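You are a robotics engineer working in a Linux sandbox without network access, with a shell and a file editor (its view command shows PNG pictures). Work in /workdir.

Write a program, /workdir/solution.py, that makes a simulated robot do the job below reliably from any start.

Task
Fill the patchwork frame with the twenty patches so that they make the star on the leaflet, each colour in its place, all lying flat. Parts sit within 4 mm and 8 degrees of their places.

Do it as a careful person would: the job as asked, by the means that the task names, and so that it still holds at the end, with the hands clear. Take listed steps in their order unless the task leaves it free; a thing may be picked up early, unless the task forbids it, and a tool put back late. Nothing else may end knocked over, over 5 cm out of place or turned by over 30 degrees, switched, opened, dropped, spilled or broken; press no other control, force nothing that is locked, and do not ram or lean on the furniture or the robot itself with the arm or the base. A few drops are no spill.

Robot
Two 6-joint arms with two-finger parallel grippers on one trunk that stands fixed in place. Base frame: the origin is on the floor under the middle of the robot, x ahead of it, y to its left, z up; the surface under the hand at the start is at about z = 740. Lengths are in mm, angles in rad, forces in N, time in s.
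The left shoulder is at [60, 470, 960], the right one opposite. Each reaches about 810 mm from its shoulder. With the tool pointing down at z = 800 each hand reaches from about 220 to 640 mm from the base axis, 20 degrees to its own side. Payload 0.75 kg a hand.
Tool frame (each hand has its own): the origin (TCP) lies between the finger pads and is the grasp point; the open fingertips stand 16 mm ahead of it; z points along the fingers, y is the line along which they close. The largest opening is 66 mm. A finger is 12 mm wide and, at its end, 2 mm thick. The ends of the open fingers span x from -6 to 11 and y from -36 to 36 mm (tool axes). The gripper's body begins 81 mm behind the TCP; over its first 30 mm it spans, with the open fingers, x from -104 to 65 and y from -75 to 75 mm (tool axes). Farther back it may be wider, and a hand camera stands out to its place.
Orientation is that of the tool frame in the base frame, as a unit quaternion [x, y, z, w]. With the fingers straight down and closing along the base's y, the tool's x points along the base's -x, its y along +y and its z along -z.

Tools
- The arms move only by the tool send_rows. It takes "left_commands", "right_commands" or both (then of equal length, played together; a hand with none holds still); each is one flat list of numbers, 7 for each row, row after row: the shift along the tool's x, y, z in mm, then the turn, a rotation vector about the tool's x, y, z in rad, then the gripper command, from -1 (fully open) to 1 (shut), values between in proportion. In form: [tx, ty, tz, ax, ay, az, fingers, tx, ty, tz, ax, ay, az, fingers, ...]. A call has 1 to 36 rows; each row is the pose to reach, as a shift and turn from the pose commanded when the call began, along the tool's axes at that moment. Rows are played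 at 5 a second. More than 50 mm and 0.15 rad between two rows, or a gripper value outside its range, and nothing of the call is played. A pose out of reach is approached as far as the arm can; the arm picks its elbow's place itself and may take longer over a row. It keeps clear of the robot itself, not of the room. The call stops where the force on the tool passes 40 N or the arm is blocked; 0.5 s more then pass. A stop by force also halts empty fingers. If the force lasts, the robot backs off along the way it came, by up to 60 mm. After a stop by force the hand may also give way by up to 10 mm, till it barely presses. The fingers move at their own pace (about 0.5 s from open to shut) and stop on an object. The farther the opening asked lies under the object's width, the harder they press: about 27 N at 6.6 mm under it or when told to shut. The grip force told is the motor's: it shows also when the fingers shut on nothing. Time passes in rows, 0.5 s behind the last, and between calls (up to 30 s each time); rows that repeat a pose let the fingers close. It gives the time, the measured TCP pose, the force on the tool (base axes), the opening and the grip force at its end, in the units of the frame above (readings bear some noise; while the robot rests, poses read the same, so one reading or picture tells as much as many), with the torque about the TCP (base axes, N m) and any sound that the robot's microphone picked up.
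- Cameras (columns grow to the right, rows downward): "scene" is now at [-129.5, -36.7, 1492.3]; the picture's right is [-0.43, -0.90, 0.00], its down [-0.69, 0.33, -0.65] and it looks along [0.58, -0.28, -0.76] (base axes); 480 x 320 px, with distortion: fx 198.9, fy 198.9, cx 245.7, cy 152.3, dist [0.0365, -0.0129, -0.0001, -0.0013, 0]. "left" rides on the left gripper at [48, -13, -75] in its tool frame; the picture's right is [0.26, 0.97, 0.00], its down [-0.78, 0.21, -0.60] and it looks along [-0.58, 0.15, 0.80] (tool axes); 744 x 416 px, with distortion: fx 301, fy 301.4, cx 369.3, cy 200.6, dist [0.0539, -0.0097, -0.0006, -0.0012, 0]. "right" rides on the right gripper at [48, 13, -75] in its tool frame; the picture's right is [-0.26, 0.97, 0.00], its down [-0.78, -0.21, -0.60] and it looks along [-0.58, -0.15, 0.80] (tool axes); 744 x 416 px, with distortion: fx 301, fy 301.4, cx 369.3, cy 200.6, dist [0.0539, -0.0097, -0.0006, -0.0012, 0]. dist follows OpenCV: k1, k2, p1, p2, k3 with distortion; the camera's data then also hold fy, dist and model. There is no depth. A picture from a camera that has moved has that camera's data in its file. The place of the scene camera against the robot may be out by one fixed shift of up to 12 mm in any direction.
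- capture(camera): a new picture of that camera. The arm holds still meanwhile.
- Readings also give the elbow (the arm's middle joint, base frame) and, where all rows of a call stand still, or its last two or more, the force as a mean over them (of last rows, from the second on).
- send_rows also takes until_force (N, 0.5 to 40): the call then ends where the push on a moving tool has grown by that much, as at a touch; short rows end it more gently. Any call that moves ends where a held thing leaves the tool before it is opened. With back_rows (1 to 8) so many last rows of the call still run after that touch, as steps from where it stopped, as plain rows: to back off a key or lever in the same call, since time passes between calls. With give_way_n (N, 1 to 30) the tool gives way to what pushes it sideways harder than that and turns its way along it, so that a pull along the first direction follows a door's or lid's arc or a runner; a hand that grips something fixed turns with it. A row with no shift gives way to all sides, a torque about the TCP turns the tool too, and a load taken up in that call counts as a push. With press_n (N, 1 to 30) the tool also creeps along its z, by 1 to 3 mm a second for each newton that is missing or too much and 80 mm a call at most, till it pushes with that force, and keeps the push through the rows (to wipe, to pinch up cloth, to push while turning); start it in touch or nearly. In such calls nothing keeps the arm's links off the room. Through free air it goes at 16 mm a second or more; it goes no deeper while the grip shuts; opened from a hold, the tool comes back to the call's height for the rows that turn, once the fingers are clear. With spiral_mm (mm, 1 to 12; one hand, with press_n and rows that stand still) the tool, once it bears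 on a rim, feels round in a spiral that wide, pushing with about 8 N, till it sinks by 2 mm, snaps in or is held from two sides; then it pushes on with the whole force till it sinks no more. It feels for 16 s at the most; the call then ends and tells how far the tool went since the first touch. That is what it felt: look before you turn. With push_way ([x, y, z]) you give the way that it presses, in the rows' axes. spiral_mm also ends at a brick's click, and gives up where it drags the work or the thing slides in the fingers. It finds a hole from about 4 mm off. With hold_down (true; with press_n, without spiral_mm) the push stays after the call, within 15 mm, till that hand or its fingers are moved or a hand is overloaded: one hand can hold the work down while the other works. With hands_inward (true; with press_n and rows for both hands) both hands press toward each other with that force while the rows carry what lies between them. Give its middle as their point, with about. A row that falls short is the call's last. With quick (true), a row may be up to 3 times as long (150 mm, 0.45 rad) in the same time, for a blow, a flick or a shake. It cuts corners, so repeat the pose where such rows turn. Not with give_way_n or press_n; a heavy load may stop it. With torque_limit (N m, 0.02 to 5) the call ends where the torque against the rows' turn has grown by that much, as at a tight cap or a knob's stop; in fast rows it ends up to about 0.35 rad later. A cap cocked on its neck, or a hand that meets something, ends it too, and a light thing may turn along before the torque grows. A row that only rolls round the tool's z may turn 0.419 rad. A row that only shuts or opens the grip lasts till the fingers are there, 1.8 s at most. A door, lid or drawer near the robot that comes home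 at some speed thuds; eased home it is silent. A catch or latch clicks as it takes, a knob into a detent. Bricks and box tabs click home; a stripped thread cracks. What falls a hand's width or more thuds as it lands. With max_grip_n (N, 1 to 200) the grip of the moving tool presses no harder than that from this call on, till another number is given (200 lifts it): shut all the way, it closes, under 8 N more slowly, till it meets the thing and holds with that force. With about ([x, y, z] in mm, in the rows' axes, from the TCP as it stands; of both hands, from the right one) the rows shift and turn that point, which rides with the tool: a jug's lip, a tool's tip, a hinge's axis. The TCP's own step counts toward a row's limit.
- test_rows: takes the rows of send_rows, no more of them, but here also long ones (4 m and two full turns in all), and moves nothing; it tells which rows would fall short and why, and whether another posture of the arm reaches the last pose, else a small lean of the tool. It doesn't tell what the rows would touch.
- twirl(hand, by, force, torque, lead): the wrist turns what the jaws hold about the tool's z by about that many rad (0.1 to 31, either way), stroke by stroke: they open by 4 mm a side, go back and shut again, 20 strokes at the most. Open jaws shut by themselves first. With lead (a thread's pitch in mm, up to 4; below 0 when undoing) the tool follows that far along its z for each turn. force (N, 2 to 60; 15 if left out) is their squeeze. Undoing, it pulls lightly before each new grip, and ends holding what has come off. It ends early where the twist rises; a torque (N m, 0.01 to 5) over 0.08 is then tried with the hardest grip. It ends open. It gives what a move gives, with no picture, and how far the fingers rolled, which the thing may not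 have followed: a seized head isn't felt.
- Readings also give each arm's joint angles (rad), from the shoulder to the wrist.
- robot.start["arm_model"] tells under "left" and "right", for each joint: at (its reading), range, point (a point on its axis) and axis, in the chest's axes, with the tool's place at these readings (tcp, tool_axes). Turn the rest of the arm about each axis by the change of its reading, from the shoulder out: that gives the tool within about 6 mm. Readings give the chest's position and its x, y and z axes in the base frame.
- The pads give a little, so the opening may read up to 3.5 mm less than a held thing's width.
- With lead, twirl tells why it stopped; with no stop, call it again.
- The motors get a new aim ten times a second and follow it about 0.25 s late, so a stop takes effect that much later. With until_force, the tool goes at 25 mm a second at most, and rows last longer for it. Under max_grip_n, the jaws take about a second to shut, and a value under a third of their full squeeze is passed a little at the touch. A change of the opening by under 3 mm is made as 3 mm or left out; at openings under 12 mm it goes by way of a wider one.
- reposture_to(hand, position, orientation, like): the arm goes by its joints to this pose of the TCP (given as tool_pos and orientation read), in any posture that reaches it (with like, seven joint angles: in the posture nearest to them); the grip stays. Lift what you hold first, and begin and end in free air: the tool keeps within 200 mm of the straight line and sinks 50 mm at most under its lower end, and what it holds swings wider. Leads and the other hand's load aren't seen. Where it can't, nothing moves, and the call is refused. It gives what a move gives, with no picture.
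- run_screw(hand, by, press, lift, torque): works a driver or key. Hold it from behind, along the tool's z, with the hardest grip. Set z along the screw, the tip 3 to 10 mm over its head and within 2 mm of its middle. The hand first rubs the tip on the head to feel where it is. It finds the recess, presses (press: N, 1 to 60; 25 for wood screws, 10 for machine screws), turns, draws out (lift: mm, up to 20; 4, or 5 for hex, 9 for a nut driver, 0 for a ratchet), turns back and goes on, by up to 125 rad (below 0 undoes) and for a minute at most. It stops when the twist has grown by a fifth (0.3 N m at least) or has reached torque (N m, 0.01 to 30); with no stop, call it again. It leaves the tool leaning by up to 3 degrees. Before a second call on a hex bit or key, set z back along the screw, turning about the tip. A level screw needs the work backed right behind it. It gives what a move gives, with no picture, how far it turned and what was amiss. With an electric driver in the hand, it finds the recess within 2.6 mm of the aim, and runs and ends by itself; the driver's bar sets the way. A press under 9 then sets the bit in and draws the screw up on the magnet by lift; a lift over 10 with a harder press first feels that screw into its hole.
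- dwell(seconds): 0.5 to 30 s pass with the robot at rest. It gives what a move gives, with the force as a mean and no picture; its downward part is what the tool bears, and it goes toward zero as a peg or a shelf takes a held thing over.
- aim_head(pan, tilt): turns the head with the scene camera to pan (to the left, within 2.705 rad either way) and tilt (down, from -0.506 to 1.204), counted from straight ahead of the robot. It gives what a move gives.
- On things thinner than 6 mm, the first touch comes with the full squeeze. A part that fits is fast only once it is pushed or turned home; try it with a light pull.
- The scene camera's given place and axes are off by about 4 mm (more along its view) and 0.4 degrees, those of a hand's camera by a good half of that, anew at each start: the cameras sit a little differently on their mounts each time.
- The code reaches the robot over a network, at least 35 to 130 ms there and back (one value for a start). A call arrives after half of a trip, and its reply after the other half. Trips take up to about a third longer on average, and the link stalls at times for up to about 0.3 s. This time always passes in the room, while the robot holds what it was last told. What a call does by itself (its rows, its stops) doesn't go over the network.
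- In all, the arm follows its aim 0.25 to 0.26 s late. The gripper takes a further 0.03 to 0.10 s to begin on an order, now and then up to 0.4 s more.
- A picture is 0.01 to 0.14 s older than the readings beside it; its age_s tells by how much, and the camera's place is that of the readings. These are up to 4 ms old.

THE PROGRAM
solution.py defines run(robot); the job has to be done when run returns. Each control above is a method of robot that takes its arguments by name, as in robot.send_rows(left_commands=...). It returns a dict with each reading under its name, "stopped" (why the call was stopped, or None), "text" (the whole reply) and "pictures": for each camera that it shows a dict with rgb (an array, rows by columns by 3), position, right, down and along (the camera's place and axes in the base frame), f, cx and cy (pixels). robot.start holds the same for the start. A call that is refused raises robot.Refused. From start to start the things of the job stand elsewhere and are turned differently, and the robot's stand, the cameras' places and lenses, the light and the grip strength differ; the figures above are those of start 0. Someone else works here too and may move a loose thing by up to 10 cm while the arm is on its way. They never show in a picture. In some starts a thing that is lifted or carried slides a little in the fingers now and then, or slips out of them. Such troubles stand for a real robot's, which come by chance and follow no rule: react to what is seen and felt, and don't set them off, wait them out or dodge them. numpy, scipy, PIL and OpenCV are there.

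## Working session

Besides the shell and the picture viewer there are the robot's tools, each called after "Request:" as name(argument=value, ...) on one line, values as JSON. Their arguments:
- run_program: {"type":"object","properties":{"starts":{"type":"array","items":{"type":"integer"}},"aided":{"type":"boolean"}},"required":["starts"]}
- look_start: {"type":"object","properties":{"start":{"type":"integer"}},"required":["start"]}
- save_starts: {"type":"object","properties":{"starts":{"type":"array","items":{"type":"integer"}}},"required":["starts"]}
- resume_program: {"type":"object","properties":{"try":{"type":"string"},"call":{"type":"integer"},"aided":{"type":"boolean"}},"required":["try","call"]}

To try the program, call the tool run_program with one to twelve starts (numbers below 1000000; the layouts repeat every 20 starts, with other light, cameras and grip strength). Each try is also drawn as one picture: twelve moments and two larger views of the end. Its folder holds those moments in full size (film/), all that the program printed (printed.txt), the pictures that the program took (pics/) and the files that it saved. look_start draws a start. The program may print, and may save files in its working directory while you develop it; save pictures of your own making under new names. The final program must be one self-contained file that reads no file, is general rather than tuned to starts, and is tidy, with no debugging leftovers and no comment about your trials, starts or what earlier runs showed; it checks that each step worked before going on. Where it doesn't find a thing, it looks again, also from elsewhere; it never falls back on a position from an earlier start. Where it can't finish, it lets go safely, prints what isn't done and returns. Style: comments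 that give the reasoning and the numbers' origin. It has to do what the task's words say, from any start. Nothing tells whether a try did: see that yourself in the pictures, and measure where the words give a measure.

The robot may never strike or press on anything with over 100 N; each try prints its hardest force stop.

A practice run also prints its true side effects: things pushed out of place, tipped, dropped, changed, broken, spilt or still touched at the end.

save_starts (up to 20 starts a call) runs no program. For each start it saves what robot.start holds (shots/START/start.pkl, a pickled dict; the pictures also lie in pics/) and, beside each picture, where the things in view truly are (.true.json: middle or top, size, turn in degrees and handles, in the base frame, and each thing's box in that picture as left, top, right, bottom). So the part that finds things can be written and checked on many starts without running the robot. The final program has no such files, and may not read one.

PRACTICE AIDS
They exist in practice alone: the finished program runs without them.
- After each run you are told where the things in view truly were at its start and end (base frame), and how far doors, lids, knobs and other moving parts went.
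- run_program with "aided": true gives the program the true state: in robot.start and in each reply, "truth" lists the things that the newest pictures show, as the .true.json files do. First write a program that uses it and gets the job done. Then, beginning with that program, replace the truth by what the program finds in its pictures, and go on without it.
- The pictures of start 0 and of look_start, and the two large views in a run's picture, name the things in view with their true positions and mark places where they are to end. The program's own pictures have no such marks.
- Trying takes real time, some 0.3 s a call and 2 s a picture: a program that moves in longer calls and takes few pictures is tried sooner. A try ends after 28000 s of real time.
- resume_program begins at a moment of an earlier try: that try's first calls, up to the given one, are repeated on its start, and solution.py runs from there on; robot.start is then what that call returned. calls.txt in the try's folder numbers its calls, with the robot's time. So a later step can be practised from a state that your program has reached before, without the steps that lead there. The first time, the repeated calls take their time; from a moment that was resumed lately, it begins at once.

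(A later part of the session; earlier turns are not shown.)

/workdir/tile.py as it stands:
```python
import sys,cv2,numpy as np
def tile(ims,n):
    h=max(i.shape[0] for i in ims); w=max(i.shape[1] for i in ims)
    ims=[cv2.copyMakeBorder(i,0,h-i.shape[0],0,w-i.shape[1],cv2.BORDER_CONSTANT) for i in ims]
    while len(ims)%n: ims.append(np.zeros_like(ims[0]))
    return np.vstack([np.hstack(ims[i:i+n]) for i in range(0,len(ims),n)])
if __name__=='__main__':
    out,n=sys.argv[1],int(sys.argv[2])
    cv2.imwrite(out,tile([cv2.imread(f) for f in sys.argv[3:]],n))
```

View /workdir/v/a.png

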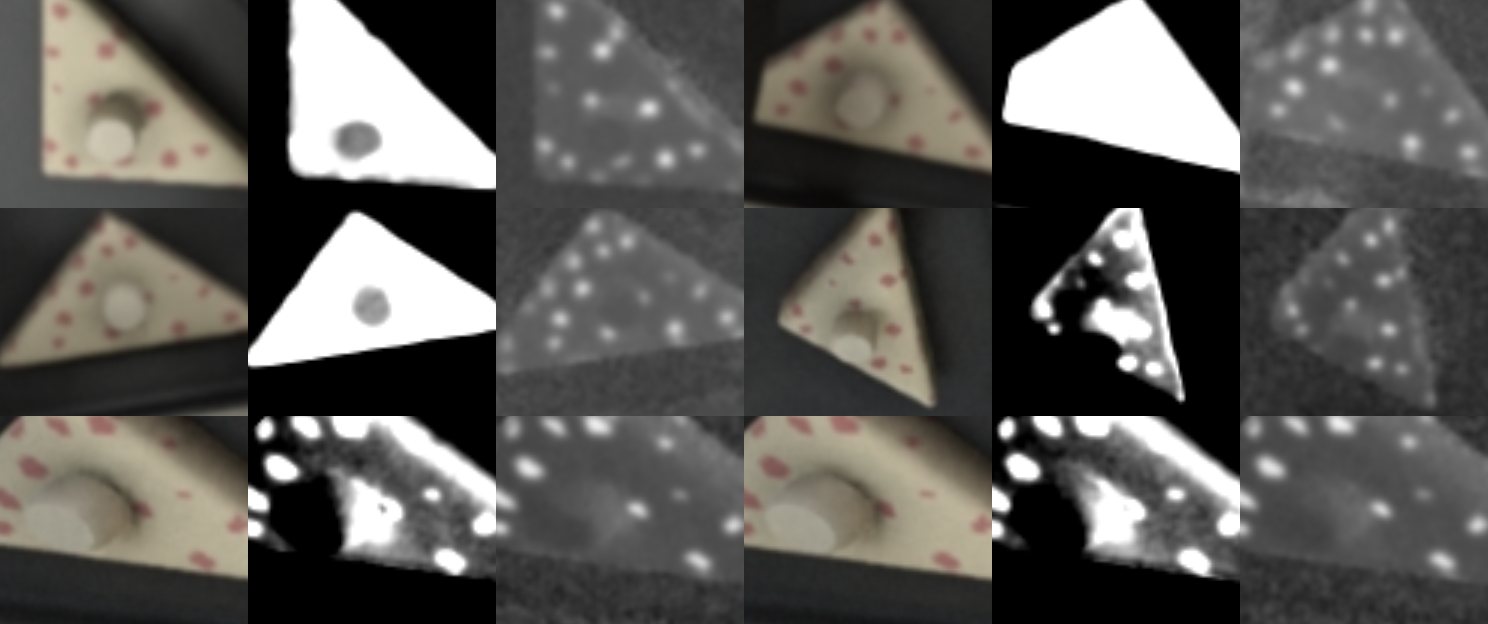

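```bash
cd /workdir && wc -l src/*.py && cat src/c_patch.py
```

```text
  359 src/a_arm.py
  398 src/b_vision.py
  208 src/c_patch.py
  173 src/d_hand.py
   75 src/dev.py
  137 src/e_plan.py
  558 src/f_job.py
 1908 total
# ----------------------------------------------------------------------------
# The patches
# ----------------------------------------------------------------------------

# Measured in the hand cameras' pictures (mm). A patch is a padded plate, half a millimetre smaller
# all round than its cell, with a barrel-shaped knob on the centre of its inscribed circle. Its
# origin is under the knob. Its face is FACE high; the rounded edge looks like a sharp one at THICK.
THICK, FACE, TALL = 10.2, 12.0, 21.0
KNOB = Solid([(radius * np.cos(angle), radius * np.sin(angle), z) for angle in np.arange(16) * np.pi / 8
              for radius, z in ((5.4, THICK), (6.5, 17.7), (5.3, TALL))])
TIP = 1 + np.sqrt(2)     # from the inscribed circle's touching point to a 45 degree corner, in radii
SQUARE = 19.4 * np.array([(1, 1), (-1, 1), (-1, -1), (1, -1)])
SMALL = 11.1 * np.array([(-1, -1), (TIP, -1), (-1, TIP)])
LARGE = 15.9 * np.array([(1, -TIP), (1, TIP), (1 - TIP, 0)])
# The middles of the pink spots that are printed on each cream patch.
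SPOTS = np.array([(x, y, FACE) for x, y in ((-15.2, 4.9), (-14.3, -1.5), (-4.4, -9.0), (2.2, 21.6), (3.3, -16.1),
                                            (9.6, -3.9), (10.2, -19.2), (10.7, 27.6), (11.4, 13.6))])
TOP_EDGE, FOOT_EDGE, KNOB_EDGE = 0, 1, 2


class Kind:
    """Patches of one colour. `tint` is their redness and blueness, `spread` how far its hue
    may stray (rad). Cream has next to no tint and is told by its spots."""

    def __init__(self, name, shape, tint=None, spread=None):
        self.name, self.shape, self.tint, self.spread = name, shape, tint, spread
        self.body = Solid([(x, y, z) for x, y in shape for z in (0, THICK)])
        self.period = np.pi / 2 if shape is SQUARE else 2 * np.pi

    def corners(self, place):
        return self.shape @ place[..., :2, :2].swapaxes(-1, -2) + place[..., None, :2, 3]

    def strength(self, redness, blueness):
        """How much of the tint there is, 1 being all of it."""
        return (redness * self.tint[0] + blueness * self.tint[1]) / np.dot(self.tint, self.tint)

    def likeness(self, picture):
        if self not in picture.likeness:
            picture.likeness[self] = self._likeness(picture)
        return picture.likeness[self]

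    def _likeness(self, picture):
        if self.tint is None:
            return (ramp(picture.light, 0.3, 0.45) * ramp(np.abs(picture.redness - 0.15), 0.35, 0.25)
                    * ramp(picture.blueness - picture.redness, -0.02, -0.1) * ramp(picture.blueness, -0.35, -0.25))
        hue = wrap(np.arctan2(picture.blueness, picture.redness) - np.arctan2(self.tint[1], self.tint[0]))
        return (ramp(self.strength(picture.redness, picture.blueness), 0.25, 0.55)
                * ramp(np.abs(hue), self.spread, 0.6 * self.spread))


# Red's hue lies 0.33 rad from pink's and wood's 0.45 from yellow's; green and blue have no rival.
GREEN = Kind("green", SQUARE, (-0.52, -0.39), 0.6)
CREAM = Kind("cream", LARGE)
PINK = Kind("pink", SMALL, (0.46, 0.22), 0.3)
BLUE = Kind("blue", SMALL, (-0.27, 0.46), 0.7)
YELLOW = Kind("yellow", SQUARE, (0.16, -1.15), 0.33)
RED = Kind("red", SQUARE, (1.1, 0.08), 0.3)
KINDS = (GREEN, CREAM, PINK, BLUE, YELLOW, RED)


def spottiness(redness, per_mm):
    """High on reddish spots of about 4 mm."""
    return cv2.GaussianBlur(redness, (0, 0), 1.0 * per_mm) - cv2.GaussianBlur(redness, (0, 0), 2.2 * per_mm)


def find_spots(picture, place, reach, solids):
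    """The cream patch's spots as pairs of edge points, one across and one down."""
    points = carry(place, SPOTS)
    per_mm = picture.focal[0] / np.linalg.norm(place[:3, 3] - picture.place[:3, 3])
    around = points[:, None] + 1.5 * np.array([(1, 0, 0), (-1, 0, 0), (0, 1, 0), (0, -1, 0)])
    looked = ((sample(picture.clear, picture.pixels(around)) > 0.99).all(axis=1)
              & in_sight(picture, around.reshape(-1, 3), solids).reshape(-1, 4).all(axis=1))
    offsets = ground_grid((-reach, reach + 0.1), (-reach, reach + 0.1), 0.25, 0).reshape(-1, 3)[:, :2]
    windows = picture.pixels(points)[:, None] + offsets
    spotty = sample(spottiness(picture.redness, per_mm), windows)
    best = (spotty * (1 - 0.05 * (offsets ** 2).sum(axis=1) / reach ** 2)).argmax(axis=1)
    good = looked & (spotty.max(axis=1) > 0.02) & (np.abs(offsets[best]).max(axis=1) < reach)
    found = windows[np.arange(len(SPOTS)), best]
    return (np.repeat(SPOTS[good], 2, axis=0), np.repeat(found[good], 2, axis=0),
            np.tile(np.eye(2), (good.sum(), 1)), np.full(2 * good.sum(), 3.0), 2 * 3.0 * looked.sum())


def find_outline(picture, kind, layers, place, reach, solids):
    """Edge points of a patch's outline, and of its knob's outline against the patch."""
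    segments = [(a + 0.08 * (b - a), b + 0.08 * (a - b), out, TOP_EDGE if a[2] else FOOT_EDGE)
                for a, b, out in kind.body.outline(picture, place) if a[2] == b[2]]
    if kind is not CREAM:
        # The patch's colour lies outside the knob's outline.
        segments += [(a, b, -out, KNOB_EDGE) for a, b, out in KNOB.outline(picture, place)]
    edges, eye = Edges(segments, 2.0), picture.place[:3, 3]
    at, normal, offsets, strips = edges.profiles(picture, place, reach)
    profiles = sample(layers, strips).mean(axis=2)
    response, sharp = step_response(profiles[..., :3], profiles[..., 3])
    if kind is not CREAM:
        # Shadows beside a patch have no tint, so its edge is where the tint ends. The sides darken
        # towards their foot, which takes the logarithm to tell.
        top, foot = ((edges.kind == edge)[:, None] for edge in (TOP_EDGE, FOOT_EDGE))
        colours = np.where(foot[..., None], np.log(profiles[..., :3] + 0.02), profiles[..., :3])
        tint = kind.strength(colours[..., 0] - colours[..., 1], colours[..., 2] - colours[..., 1])
        sharp = np.where(top | foot, -gaussian_filter1d(tint, 2, axis=1, order=1), sharp)
        response = np.where(foot, ramp(sharp, 0.01, 0.08), response * (sharp > 0))
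    usable = picture.usable(strips)
    offset, strength = strongest(response * usable, sharp, offsets, reach)
    inward = carry(place, edges.points - 2 * edges.outward / np.linalg.norm(edges.outward, axis=1)[:, None])
    looked = usable[:, len(offsets) // 2] & in_sight(picture, carry(place, edges.points), solids) & np.where(
        edges.kind == KNOB_EDGE, kind.body.blocks(place, eye, 2 * inward - eye),
        in_sight(picture, inward, [(KNOB, place)]))
    if kind is CREAM:
        # It has the colour of the frame's floor, so an edge that doesn't show tells nothing;
        # and where it lies on something, its foot is lost in the shade.
        looked &= (strength > 0.4) & ((edges.kind == TOP_EDGE) | (place[2, 3] > FLOOR_Z + 25))
    good = looked & (strength > 0.25)
    weight = np.array([1.0, 0.3, 0.5])[edges.kind] * (0.4 if kind is CREAM else 1)
    return edges.points[good], (at + offset[:, None] * normal)[good], normal[good], weight[good], weight[looked].sum()


def fit_patch(picture, kind, prior, sigma, reaches, solids=()):
    layers = np.dstack([picture.colour, kind.likeness(picture)])

    def measure(place, reach):
        outline = find_outline(picture, kind, layers, place, reach, solids)
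        if kind is not CREAM:
            return outline
        spots = find_spots(picture, place, reach, [(KNOB, place), *solids])
        return *map(np.concatenate, zip(outline[:-1], spots[:-1])), outline[-1] + spots[-1]

    return fit_edges(picture, prior, sigma, measure, reaches)


def track_patch(picture, kind, prior, sigma, solids):
    """The best fit near a pose. A fit finds its way from about 3 mm off, so unless the first
    one is clearly right, others start from all round, as far out as `sigma` suggests."""
    best = fit_patch(picture, kind, prior, sigma, (8, 5, 3), solids)
    if 0 < best.share < 0.8 or sigma[0] > 2 and best.share < 0.8:
        for angle in np.arange(6) * np.pi / 3:
            start = prior @ flat_pose(*min(1.5 * sigma[0], 5) * np.array([np.cos(angle), np.sin(angle)]), 0, 0)
            fit = fit_patch(picture, kind, start, sigma, (10, 6, 4, 3), solids)
            best = max(best, fit, key=lambda fit: fit.share ** 2 * fit.hits)
    return best


def search_patches(picture, kind, middle, radius):
    """Rough poses of all that looks like a patch of this kind within a square of the table.
    Wherever its colour gathers, its expected look is tried at every turn, in a view from above."""
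    step, half = 1.25, 48.0
    top = TRAY_Z + THICK
    grid = ground_grid(middle[0] + np.array([-1, 1]) * (radius + 80), middle[1] + np.array([-1, 1]) * (radius + 80),
                       step, top)
    pixels, eye = picture.pixels(grid), picture.place[:3, 3]
    clear = sample(picture.clear, pixels)
    like = sample(kind.likeness(picture), pixels) * clear
    if kind.tint is None:
        spotty = spottiness(sample(picture.redness, pixels), 1 / step)
        like = ramp(spotty, 0.01, 0.06) * cv2.erode(like, disc(1))
    else:
        like = cv2.morphologyEx(like, cv2.MORPH_CLOSE, disc(2))
    gathered = cv2.GaussianBlur(like, (0, 0), (11 if kind.tint is None else 8) / step)
    seeds = ((gathered == cv2.dilate(gathered, disc(8))) & (gathered > (0.015 if kind.tint is None else 0.2))
             & (np.abs(grid[..., :2] - middle).max(axis=-1) < radius)
             & (np.linalg.norm(grid - eye, axis=-1) < min(330, (eye[2] - top) / 0.55)))
    size, span, places = int(2 * half / step), int((half + 24) / step), []
    for i, j in np.argwhere(seeds):
        window = np.s_[i - span:i + span, j - span:j + span]

        def drawn(corners):
            shadow = eye + (corners - eye) * (top - eye[2]) / (corners[:, 2:] - eye[2])
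            image = np.zeros((size, size), np.float32)
            fill_hull(image, (shadow - grid[i, j] + half)[:, 1::-1] / step, 1)
            return image

        best = (-np.inf, None)
        for yaw in np.arange(0, kind.period, np.radians(5 if kind.tint is None else 10)):
            place = flat_pose(*grid[i, j, :2], TRAY_Z, yaw)
            body, knob = drawn(carry(place, kind.body.corners)), drawn(carry(place, KNOB.corners))
            if kind.tint is None:
                wanted = sum(drawn(spot + KNOB.corners * [0.25, 0.25, 0]) for spot in carry(place, SPOTS)) * (1 - knob)
                unwanted = body * (1 - wanted) * (1 - knob)
            else:
                wanted = body * (1 - knob)
                unwanted = np.maximum(cv2.dilate(body, disc(4)) - body, knob)
            score = cv2.matchTemplate(like[window] - 0.25 * clear[window], wanted / wanted.sum(), cv2.TM_CCORR)
            score -= cv2.matchTemplate(like[window], unwanted / unwanted.sum(), cv2.TM_CCORR)
            at = np.unravel_index(score.argmax(), score.shape)
            if score[at] > best[0]:
                best = score[at], flat_pose(*grid[window][at][:2] + half, TRAY_Z, yaw)
        # Real patches score 0.3 to 0.65, cloth and the leaflet's print under 0.2.
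        if best[0] > 0.2:
            places.append(best[1])
    return places


def is_sure(kind, fit, held=False):
    """Enough of the patch agrees with the fit: 4 spots or 40 mm of its outline, or half of
    that where the fingers cover it."""
    share, hits = (0.7, 8) if kind is CREAM else (0.6, 20)
    return fit.share > share and fit.hits >= hits / (1 + held)


class Patch:
    def __init__(self, kind, place):
        self.kind, self.place = kind, place

    def distance(self, place):
        return np.linalg.norm(self.place[:2, 3] - place[:2, 3])


def solids_of(patches):
    return [(solid, patch.place) for patch in patches for solid in (patch.kind.body, KNOB)]
```

```bash
cd /workdir && cat src/b_vision.py && cat t16.py && cat lib.py
```

```text
# ----------------------------------------------------------------------------
# Pictures and edge fitting
# ----------------------------------------------------------------------------

TABLE_Z = 740.0
# The finger on the tool's +y side, fully shut, as two convex pieces (mm, tool frame),
# triangulated from the hand cameras' pictures at several openings.
FINGER = (np.array([(7.5, 0, 16.3), (-2.5, 0, 16.3), (7.5, 2, 16.3), (-2.5, 2, 16.3),
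                    (20.5, 28.5, -45), (-23, 6, -45), (19, 5.5, -45)]),
          np.array([(15, 6, -33), (25, 28, -44), (27, 44, -60), (0, 6, -30), (-42, 6, -60), (0, 60, -60)]))


def finger_pieces(opening):
    return [(piece + [0, opening / 2, 0]) * [1, side, 1] for piece in FINGER for side in (-1, 1)]


def disc(radius):
    return cv2.getStructuringElement(cv2.MORPH_ELLIPSE, (2 * int(radius) + 1,) * 2)


def grow(mask, radius):
    return cv2.dilate(mask.astype(np.uint8), disc(radius)) > 0


def ramp(value, zero, one):
    return np.clip((value - zero) / (one - zero), 0, 1)


def sample(image, pixels):
    """Bilinear lookup at an array of (column, row); zero outside the image."""
    flat = np.asarray(pixels, np.float32).reshape(len(pixels), -1, 2)
    values = cv2.remap(image.astype(np.float32, copy=False), flat, None, cv2.INTER_LINEAR)
    return values.reshape(np.shape(pixels)[:-1] + image.shape[2:])


def fill_hull(image, pixels, value):
    hull = cv2.convexHull(np.round(np.clip(pixels, -5e3, 5e3) * 16).astype(np.int32))
    cv2.fillConvexPoly(image, hull, value, shift=4)


class Picture:
    """An undistorted picture. `place` is the camera's pose in the base frame and
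    `clear` marks the pixels that show the room and not the fingers."""

    def __init__(self, told):
        self.focal = np.array([told["f"], told.get("fy", told["f"])])
        self.centre = np.array([told["cx"], told["cy"]])
        k = np.array([[self.focal[0], 0, self.centre[0]], [0, self.focal[1], self.centre[1]], [0, 0, 1]])
        self.shape = told["rgb"].shape[:2]
        source, _ = cv2.initUndistortRectifyMap(k, np.array(told.get("dist", [0] * 5), float), None, k,
                                                self.shape[::-1], cv2.CV_32FC2)
        self.rgb = cv2.remap(told["rgb"].astype(np.float32), source, None, cv2.INTER_LINEAR,
                             borderMode=cv2.BORDER_REPLICATE)
        self.clear = ((source > 1) & (source < np.array(self.shape[::-1]) - 2)).all(axis=-1)
        axes = Rotation.from_matrix(np.transpose([told["right"], told["down"], told["along"]]))
        self.place = pose(axes.as_matrix(), told["position"])

    def pixels(self, points, place=None):
        seen = carry(inverse(self.place if place is None else place), points)
        return seen[..., :2] / np.maximum(seen[..., 2:], 1) * self.focal + self.centre

    def on_plane(self, pixels, z):
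        flat = (np.asarray(pixels, float) - self.centre) / self.focal
        rays = np.concatenate([flat, np.ones_like(flat[..., :1])], axis=-1) @ self.place[:3, :3].T
        return self.place[:3, 3] + rays * (z - self.place[2, 3]) / np.minimum(rays[..., 2:], -1e-3)

    def hide_fingers(self, mount, opening, margin):
        fingers = np.zeros(self.shape, np.uint8)
        for piece in finger_pieces(opening):
            fill_hull(fingers, self.pixels(piece, mount), 1)
        self.clear &= ~grow(fingers, margin)

    def usable(self, strips):
        """Along each strip: is the picture clear for 3 px on either side?"""
        clear = sample(self.clear, strips[:, :, 2]) > 0.99
        return clear & shifted(clear, 6) & shifted(clear, -6)

    def table_white(self, middle, radius):
        """The table is the brightest large surface around the work, and nearly neutral."""
        rows, columns = np.mgrid[:self.shape[0]:3, :self.shape[1]:3]
        ground = self.on_plane(np.stack([columns, rows], axis=-1), TABLE_Z)
        near = (np.linalg.norm(ground[..., :2] - middle, axis=-1) < radius) & self.clear[::3, ::3]
        colours = self.rgb[::3, ::3][near if near.sum() > 100 else self.clear[::3, ::3]]
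        level = colours.min(axis=1)
        return np.median(colours[level > 0.85 * np.percentile(level, 95)], axis=0)

    def balance(self, white):
        """Colours relative to the table's white. Shade leaves the two log ratios
        nearly as they are; the constant keeps grain in the dark from passing for colour."""
        self.colour = self.rgb / white.astype(np.float32)
        smooth = cv2.GaussianBlur(self.colour, (0, 0), 0.8)
        self.light = smooth.mean(axis=-1)
        logs = np.log(smooth + 0.04)
        self.redness = logs[..., 0] - logs[..., 1]
        self.blueness = logs[..., 2] - logs[..., 1]
        self.likeness = {}

    def wood(self):
        warmth = self.redness - self.blueness
        share = self.redness / np.maximum(warmth, 0.1)
        return (ramp(warmth, 0.35, 0.55) * ramp(warmth, 1.35, 1.15)
                * ramp(share, 0.15, 0.25) * ramp(share, 0.75, 0.6))


def ground_grid(x_range, y_range, step, z):
    x, y = np.meshgrid(np.arange(*x_range, step), np.arange(*y_range, step), indexing="ij")
    return np.stack([x, y, np.full(x.shape, float(z))], axis=-1)


def moved_by(place, change):
    """A pose shifted and turned (six numbers) in its own axes."""
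    return place @ pose(exp_rot(change[3:]), change[:3])


def difference(place, other):
    step = inverse(place) @ other
    return np.r_[step[:3, 3], log_rot(step[:3, :3])]


class Solid:
    """A convex body, given by its corners."""

    def __init__(self, corners):
        self.corners = np.array(corners, float)
        self.planes = np.unique(ConvexHull(self.corners).equations.round(5), axis=0)

    def outline(self, picture, place):
        """The ends of the edges that bound it in a picture, each with its outward direction."""
        pixels = picture.pixels(carry(place, self.corners))
        ring = cv2.convexHull(pixels.astype(np.float32), returnPoints=False)[:, 0]
        ends = [(self.corners[i], self.corners[j]) for i, j in zip(ring, np.roll(ring, 1))]
        return [(a, b, 0.01 * (a + b - 2 * self.corners.mean(axis=0))) for a, b in ends]

    def blocks(self, place, eye, points):
        """Which of the lines of sight from `eye` to `points` pass through it?"""
        first, last = (carry(inverse(place), p) @ self.planes[:, :3].T + self.planes[:, 3] for p in (eye, points))
        crossing = first / np.where(first == last, 1e-9, first - last)
        enters = np.where(first > 0, np.where(last > 0, 1, crossing), 0).max(axis=-1)
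        return enters < np.where((last > 0) & (first <= 0), crossing, 1).min(axis=-1)


def in_sight(picture, points, solids):
    """Which points aren't hidden behind any of the (solid, pose) pairs? A body that a
    point merely touches doesn't count."""
    eye = picture.place[:3, 3]
    short = points + 0.015 * (eye - points)
    visible = np.ones(len(points), bool)
    for solid, place in solids:
        visible &= ~solid.blocks(place, eye, short)
    return visible


class Edges:
    """Points on the model's edges (in the thing's own frame), with the direction of
    the edge and the direction that points out of the thing."""

    def __init__(self, segments, spacing):
        rows = []
        for a, b, outward, kind in segments:
            length = np.linalg.norm(b - a)
            count = max(int(length / spacing), 1)
            rows += [(a + (b - a) * (i + 0.5) / count, (b - a) / length, outward, kind) for i in range(count)]
        self.points, self.along, self.outward, self.kind = (np.array(column) for column in zip(*rows))

    def profiles(self, picture, place, reach):
        """Where each point falls in the picture, its outward normal there, the offsets
        along that normal, and pixels to sample: per point, offset and step along the edge."""
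        at = picture.pixels(carry(place, self.points))
        along = picture.pixels(carry(place, self.points + self.along)) - at
        along /= np.linalg.norm(along, axis=1, keepdims=True) + 1e-9
        normal = along[:, ::-1] * [-1, 1]
        outward = picture.pixels(carry(place, self.points + self.outward)) - at
        normal *= np.sign((outward * normal).sum(axis=1, keepdims=True))
        offsets = np.arange(-reach - 6, reach + 6.1, 0.5)
        strips = (at[:, None, None] + offsets[:, None, None] * normal[:, None, None]
                  + np.arange(-2, 3)[:, None] * along[:, None, None])
        return at, normal, offsets, strips


def shifted(profiles, steps):
    return np.roll(profiles, -steps, axis=1)


def step_response(colours, likeness):
    """High where the colour changes sharply and the thing's own colour lies on the inner
    side only. The colour change alone sets the exact position: it isn't biased by blur."""
    slope = np.linalg.norm(gaussian_filter1d(colours, 2, axis=1, order=1), axis=-1)
    slope /= colours.mean(axis=(1, 2))[:, None] + 0.1
    inner = np.mean([shifted(likeness, -k) for k in range(4, 10)], axis=0)
    outer = np.mean([shifted(likeness, k) for k in range(4, 12)], axis=0)
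    return slope / (slope + 0.05) * ramp(inner - outer, 0.1, 0.45), slope


def strongest(response, sharp, offsets, reach):
    """Offset and strength of each profile's best peak, with a mild liking for near ones."""
    peak = (sharp >= shifted(sharp, 1)) & (sharp > shifted(sharp, -1)) & (np.abs(offsets) <= reach)
    score = np.where(peak, response, 0)
    best, i = (score * (1 - 0.4 * (offsets / reach) ** 2)).argmax(axis=1).clip(1, len(offsets) - 2), np.arange(len(score))
    a, b, c = sharp[i, best - 1], sharp[i, best], sharp[i, best + 1]
    return offsets[best] + 0.25 * (a - c) / np.minimum(a - 2 * b + c, -1e-9), score[i, best]


class Fit:
    """A pose found in one picture, its covariance, the number of edge points that
    agree with it (to 1.2 px or 0.65 mm) and their share, by weight, of those that should be visible."""

    def __init__(self, place, covariance, hits, share):
        self.place, self.covariance, self.hits, self.share = place, covariance, hits, share


def fit_edges(picture, prior, sigma, measure, reaches):
    """Move a pose until the model's edges lie on the picture's, with a shrinking search
    range. `measure(place, reach)` gives model points, their pixels, normals, weights
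    and the weight of all the points that were looked at."""
    place = prior
    for reach in reaches:
        points, found, normal, weight, looked = measure(place, reach)
        if len(points) < 4:
            return Fit(place, np.diag(sigma ** 2), 0, 0.0)
        for scale in np.array([0.6, 0.4, 0.3, 0.2, 0.2, 0.2]) * reach:
            at = picture.pixels(carry(place, points))
            miss = ((found - at) * normal).sum(axis=1)
            slopes = np.stack([((picture.pixels(carry(moved_by(place, 1e-4 * e), points)) - at) * normal).sum(axis=1)
                               for e in np.eye(6)], axis=1) / 1e-4
            # Neighbouring points share their errors, so each counts as one of 1 px at best.
            w = weight / (1 + (miss / scale) ** 2) ** 2 / max(1, scale) ** 2
            covariance = np.linalg.inv(slopes.T @ (slopes * w[:, None]) + np.diag(sigma ** -2))
            place = moved_by(place, covariance @ (slopes.T @ (w * miss) - difference(prior, place) / sigma ** 2))
    distance = np.linalg.norm(carry(place, points) - picture.place[:3, 3], axis=1)
    agree = np.abs(miss) < np.maximum(1.2, 0.65 * picture.focal[0] / distance)
    return Fit(place, covariance, agree.sum(), weight[agree].sum() / looked)


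# ----------------------------------------------------------------------------
# The frame
# ----------------------------------------------------------------------------

# Measured in the hand cameras' pictures (mm). The frame's origin is the middle of its floor.
FLOOR_Z = 748.0
CELL = 40.0
INNER, OUTER, RIM = 80.35, 95.0, 7.3
RIM_EDGE, GRID_LINE = 0, 1


def frame_edges(eye):
    """The rim's outline as seen from `eye` (frame coordinates), and the floor's grid."""
    segments = []
    for quarter in range(4):
        turn = rz(quarter * np.pi / 2)
        out = (turn.T @ eye)[0]
        lines = [(OUTER, RIM if out < OUTER else TABLE_Z - FLOOR_Z, OUTER - 2, 1, RIM_EDGE),
                 (INNER, 0 if out < INNER else RIM, INNER - 2, -1, RIM_EDGE)]
        segments += [(turn @ [x, -half, z], turn @ [x, half, z], turn @ [side, 0, 0], kind)
                     for x, z, half, side, kind in lines]
        if quarter < 2:
            segments += [(turn @ [x, y + 3, 0], turn @ [x, y + CELL - 3, 0], turn[:, 0], GRID_LINE)
                         for x in (-CELL, 0, CELL) for y in np.arange(-2, 2) * CELL]
    return Edges(segments, 3.0)


RIM_BAR = Solid(list(itertools.product((INNER, OUTER), (-OUTER, OUTER), (0, RIM))))


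def rim_solids(frame):
    return [(RIM_BAR, frame @ pose(rz(quarter * np.pi / 2))) for quarter in range(4)]


def search_frame(picture, middle, radius):
    """Slide a square ring over the wood-coloured parts of the picture, seen from above.
    Gives the best pose and how well the visible part of the ring is filled (0 to 1)."""
    step, half = 3.0, 111.0
    grid = ground_grid(middle[0] + np.array([-1, 1]) * (radius + half),
                       middle[1] + np.array([-1, 1]) * (radius + half), step, FLOOR_Z + RIM / 2)
    pixels = picture.pixels(grid)
    clear = sample(picture.clear, pixels)
    wood = sample(picture.wood(), pixels) * clear
    local = ground_grid((-half, half + 1), (-half, half + 1), step, 0)
    best = (-np.inf, None, 0.0)
    for yaw in np.radians(np.arange(-45, 45, 3.0)):
        out = np.abs(local @ rz(yaw)).max(axis=-1)
        ring = ((out > INNER) & (out < OUTER)).astype(np.float32)
        beside = ((out < INNER - 10) | ((out > OUTER + 8) & (out < half))).astype(np.float32)
        on, visible = (cv2.matchTemplate(image, ring / ring.sum(), cv2.TM_CCORR) for image in (wood, clear))
        off = cv2.matchTemplate(wood, beside / beside.sum(), cv2.TM_CCORR)
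        score = on - 0.25 * visible - 2 * off
        i, j = np.unravel_index(score.argmax(), score.shape)
        if score[i, j] > best[0]:
            x, y, _ = grid[i, j] + half
            best = (score[i, j], flat_pose(x, y, FLOOR_Z, yaw), (on[i, j] - 2 * off[i, j]) / max(visible[i, j], 0.3))
    return best[1:]


def fit_frame(picture, prior, sigma, reaches, solids=()):
    layers = np.dstack([picture.colour, picture.wood()])

    def measure(place, reach):
        edges = frame_edges(carry(inverse(place), picture.place[:3, 3]))
        at, normal, offsets, strips = edges.profiles(picture, place, reach)
        profiles = sample(layers, strips).mean(axis=2)
        usable = picture.usable(strips) & in_sight(picture, carry(place, edges.points), solids)[:, None]
        response, sharp = step_response(profiles[..., :3], profiles[..., 3])
        # The grid is thin dark lines; they all look alike, so they join in only at the end.
        dip = gaussian_filter1d(np.log(profiles[..., :3].mean(axis=-1) + 0.03), 2, axis=1, order=2)
        line = (edges.kind == GRID_LINE)[:, None]
        response = np.where(line, np.maximum(dip, 0) / (np.abs(dip) + 0.01) * (profiles[..., 3] < 0.5), response)
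        offset, strength = strongest(response * usable, np.where(line, dip, sharp), offsets, reach)
        looked = usable[:, len(offsets) // 2] & (~line[:, 0] | (reach < 9))
        good = looked & (strength > 0.25)
        weight = np.where(line[:, 0], 1.0, 0.5)
        return (edges.points[good], (at + offset[:, None] * normal)[good], normal[good],
                weight[good], weight[looked].sum())

    return fit_edges(picture, prior, sigma, measure, reaches)


# ----------------------------------------------------------------------------
# The table: trays and leaflet, from the scene camera
# ----------------------------------------------------------------------------

TRAY_Z = 744.0
TRAY_HALF = np.array([157.0, 124.0])
LEAFLET_LEAN = 0.2     # it stands leaning back; mm per mm of height, on the safe side


class Table:
    """Where the trays lie, where the top is bare, and from which x on the leaflet is in the way."""

    STEP = 5.0
    FAR = 780.0      # beyond any reach

    def __init__(self, picture, frame):
        self.grid = ground_grid((100, 1000), (-900, 700), self.STEP, TABLE_Z)
        pixels = picture.pixels(self.grid)
        light, warmth = sample(picture.light, pixels), sample(picture.redness - picture.blueness, pixels)
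        near_frame = np.abs(carry(inverse(frame), self.grid)[..., :2]).max(axis=-1) < OUTER + 15
        self.trays = self._find_trays(light, frame)
        self.bare = (light > 0.75) & ~near_frame
        self.taken = np.zeros_like(self.bare)
        middle = np.mean([tray[1, 3] for tray in self.trays] or [frame[1, 3]])
        self.fence = self._find_leaflet(
            (warmth > 0.12) & (light > 0.3) & ~near_frame & (self.tray_depth(self.grid) < -5)
            & (self.grid[..., 0] > frame[0, 3]) & (np.abs(self.grid[..., 1] - middle) < 320))

    def _find_leaflet(self, warm):
        """Its pictures are warm-coloured areas larger than any patch. Seen on the table's plane they
        begin at its foot, behind a white border of 20 mm; paler pictures add up to 170 mm at a side."""
        _, labels, stats, _ = cv2.connectedComponentsWithStats(warm.astype(np.uint8))
        x, y, _ = self.grid[warm & (stats[labels, cv2.CC_STAT_AREA] * self.STEP ** 2 > 4500)].T
        strips = self.grid[0, :, 1]
        if not len(x):
            return np.full(len(strips), self.FAR)
        foot, slope = max(((x - slope * (y - y.mean())).min(), slope) for slope in np.arange(-0.3, 0.31, 0.02))
        beside = np.maximum(y.min() - strips, strips - y.max()) > 170
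        return np.where(beside, self.FAR, foot - 20 + slope * (strips - y.mean()))

    def _find_trays(self, light, frame):
        """One on each side of the frame: a rectangle whose four sides are all darker within than without."""
        local = ground_grid((-200, 201), (-200, 201), self.STEP, 0)
        found = {}
        for yaw in np.radians(np.arange(-16, 17, 1.0)):
            turned, score = (local @ rz(yaw))[..., :2], 0
            for axis, sign in itertools.product((0, 1), (-1, 1)):
                out = sign * turned[..., axis] - TRAY_HALF[axis]
                side = out * np.exp(-(out / 9) ** 2) * (np.abs(turned[..., 1 - axis]) < TRAY_HALF[1 - axis] - 10)
                contrast = cv2.filter2D(light, -1, 2 * side / np.abs(side).sum())
                score = score + np.sqrt(np.maximum(contrast, 0))
            for sign in (-1, 1):
                beside = (np.abs(self.grid[..., :2] - frame[:2, 3] - [0, sign * 260]) < [200, 150]).all(axis=-1)
                at = np.unravel_index(np.where(beside, score, 0).argmax(), score.shape)
                if score[at] > found.get(sign, (0.8,))[0]:
                    found[sign] = score[at], flat_pose(*self.grid[at][:2], TRAY_Z, yaw)
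        return [tray for _, tray in found.values()]

    def tray_depth(self, points):
        """How far points lie inside a tray's outline; negative outside."""
        return np.max([(TRAY_HALF - np.abs(carry(inverse(tray), points)[..., :2])).min(axis=-1)
                       for tray in self.trays] or [np.full(np.shape(points)[:-1], -1e3)], axis=0)

    def level(self, point):
        return TRAY_Z if self.tray_depth(point) > 0 else TABLE_Z

    def cell_of(self, points):
        """Column and row in the grid, as `sample` takes them."""
        return (np.asarray(points)[..., 1::-1] - self.grid[0, 0, 1::-1]) / self.STEP

    def make_room(self, place):
        """Where a patch lies, the leaflet doesn't stand."""
        beside = np.abs(self.grid[0, :, 1] - place[1, 3]) < 50
        self.fence[beside] = np.maximum(self.fence[beside], place[0, 3] + 30)

    def keep_off(self, place):
        """Something may lie there that isn't known as a patch."""
        self.taken |= np.linalg.norm(self.grid[..., :2] - place[:2, 3], axis=-1) < 35

    def room(self, points):
        """How far points lie in front of the leaflet."""
        strip = np.clip(self.cell_of(points)[..., 0], 0, len(self.fence) - 1).astype(int)
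        return self.fence[strip] + LEAFLET_LEAN * (points[..., 2] - TABLE_Z) - points[..., 0]
from lib import *
# why is a patch not detected: run x y kind
ims=[]
a=sys.argv[1:]
for run,x,y,kn,i0 in zip(a[::5],a[1::5],a[2::5],a[3::5],a[4::5]):
    log,EV=load(run); kind=KIND[kn]; P=np.array([float(x),float(y),755]); c=[]
    for i,l in enumerate(log):
        if l[0]!='capture' or l[1]['camera']=='scene' or i<int(i0): continue
        t=list(l[2]['pictures'].values())[0]
        if np.linalg.norm(np.array(t['position'])-P)>330: continue
        h,p,s=picture_at(log,EV,i); u=p.pixels(P+np.array([[20,0,0],[-20,0,0],[0,20,0],[0,-20,0]]))
        if (sample(p.clear,u[None])>.99).all(): c.append((i,p))
        if len(c)==3: break
    for i,p in c:
        pl=search_patches(p,kind,P[:2],25); fs=[fit_patch(p,kind,q,ROUGHLY,(8,5,3)) for q in pl]
        u=p.pixels(P); S=3; o=u-np.array([124,104])/S*1; M=np.array([[S,0,-o[0]*S],[0,S,-o[1]*S]])
        print(i,'dist %.0f'%np.linalg.norm(p.place[:3,3]-P),len(pl),['%.2f/%d'%(f.share,f.hits) for f in fs],'white',p.rgb[0,0]/p.colour[0,0])
        w=lambda im:cv2.warpAffine(im,M,(248,208),flags=cv2.INTER_LINEAR)
        ims.append(np.hstack([w(show(p.rgb,1)),w(grey(kind.likeness(p))),w(grey(p.redness*2+.3))]))
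cv2.imwrite('v/a.png',np.vstack([np.hstack((ims+[0*ims[0]])[k:k+2]) for k in range(0,len(ims),2)]))
import pickle,json,time,glob,types,sys,os
for f in sorted(glob.glob('/workdir/src/[a-z]_*.py')): exec(compile(open(f).read(),f,'exec'))
from tile import tile
np.set_printoptions(precision=2,suppress=True,linewidth=200)
def show(rgb,g=.7): return (255*np.clip(rgb/255.,0,1)**g).astype(np.uint8)[...,::-1].copy()
def grey(m): return cv2.cvtColor((255*np.clip(m,0,1)).astype(np.uint8),cv2.COLOR_GRAY2BGR)
def scene(told):
    p=Picture(told); p.balance(p.table_white(np.array([450,-130]),400)); return p
class Replay:
    def __init__(s,start): s.start=start; s.next=None
    def capture(s,camera): return s.next
def pictures(run,cal=None,tags=None):
    """yields (tag, hand, picture, truth) of a Spy log"""
    log=pickle.load(open(run+'/log.pkl','rb')); R=Replay(log[0][2]); H={s:Hand(R,s) for s in ('right','left')}
    if cal is None: cal=pickle.load(open(run+'/out.pkl','rb'))
    for s,h in H.items():
        if s in cal: h.offset,h.mount,h.white=cal[s]; h.calibrated=True
    for tag,kw,r in log[1:]:
        if 'right_width' in r:
            for h in H.values(): h._read(r)
        if tag.startswith('capture') and kw['camera']!='scene' and (tags is None or tag.split(':')[1] in tags):
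            R.next=r; h=H[kw['camera']]; yield tag.split(':')[1],h,h.look(),r.get('truth')
CAL7={'right':(np.array([17,12,-9,-50,29,19])/1e3,pose(exp_rot([7.2e-3,1.2e-3,.1e-3])@exp_rot(MOUNT['right'][1]),np.array(MOUNT['right'][0])+[-3.1,.07,1.4]),None)}
COLS={'green':(0,255,0),'cream':(255,255,255),'pink':(255,0,255),'blue':(255,128,0),'yellow':(0,255,255),'red':(0,0,255)}
def draw(im,p,kind,place,c=None,w=1):
    for s in (kind.body,KNOB): cv2.polylines(im,[cv2.convexHull((np.clip(p.pixels(carry(place,s.corners)),-3e3,3e3)*16).astype(np.int32))],True,c or COLS[kind.name],w,cv2.LINE_AA,4)
def true_place(t):
    """pose of a patch (my convention) from a truth entry"""
    m=flat_pose(*t['centre'][:2],t['foot_top_z'][0],np.radians(t['yaw'])); n=t['name']
    if n.startswith('large'): return m@flat_pose(0,3.4,0,np.pi/2),LARGE
    if n.startswith('small'): return m@flat_pose(-7.3,-7.3,0,0),SMALL
    return m,SQUARE
FILES=[]
def load(run):
    FILES[:]=sorted((f for f in glob.glob(run+'/pics/*.png') if not os.path.basename(f).startswith('000')),key=lambda f:int(os.path.basename(f).split('_')[0]))
    log,EV=pickle.load(open(run+'/log2.pkl','rb')); return log,dict(EV)
def unpack(r):
    def rgb(x): return cv2.imread(FILES[x-1])[...,::-1].copy() if isinstance(x,int) else cv2.imdecode(x,1) if x.ndim<3 else x
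    r=dict(r); r['pictures']={c:{**p,'rgb':rgb(p['rgb'])} for c,p in r['pictures'].items()}; return r
KIND={k.name:k for k in KINDS}
def picture_at(log,EV,i):
    """hand, picture, snapshot for capture call i"""
    R=Replay(log[0][2]); side=log[i][1]['camera']; h=Hand(R,side); s=EV[i] if i in EV else EV[min(EV)]
    h.offset,h.mount,h.white=s['cal'][side]; h.calibrated=True
    h._read([r for _,_,r in log[:i] if side+'_width' in r][-1]); R.next=unpack(log[i][2]); return h,h.look(),s
def shot(log,EV,i,model=True):
    h,p,s=picture_at(log,EV,i); im=show(p.colour*230)
    if model:
        for k,(n,pl) in enumerate(s['patches']):
            if k==s['held']: pl=h.tool@s['in_hand']
            if carry(inverse(p.place),pl[:3,3])[2]>40: draw(im,p,KIND[n],pl)
    cv2.putText(im,str(i),(8,20),0,.6,(0,0,255),2); return im
```

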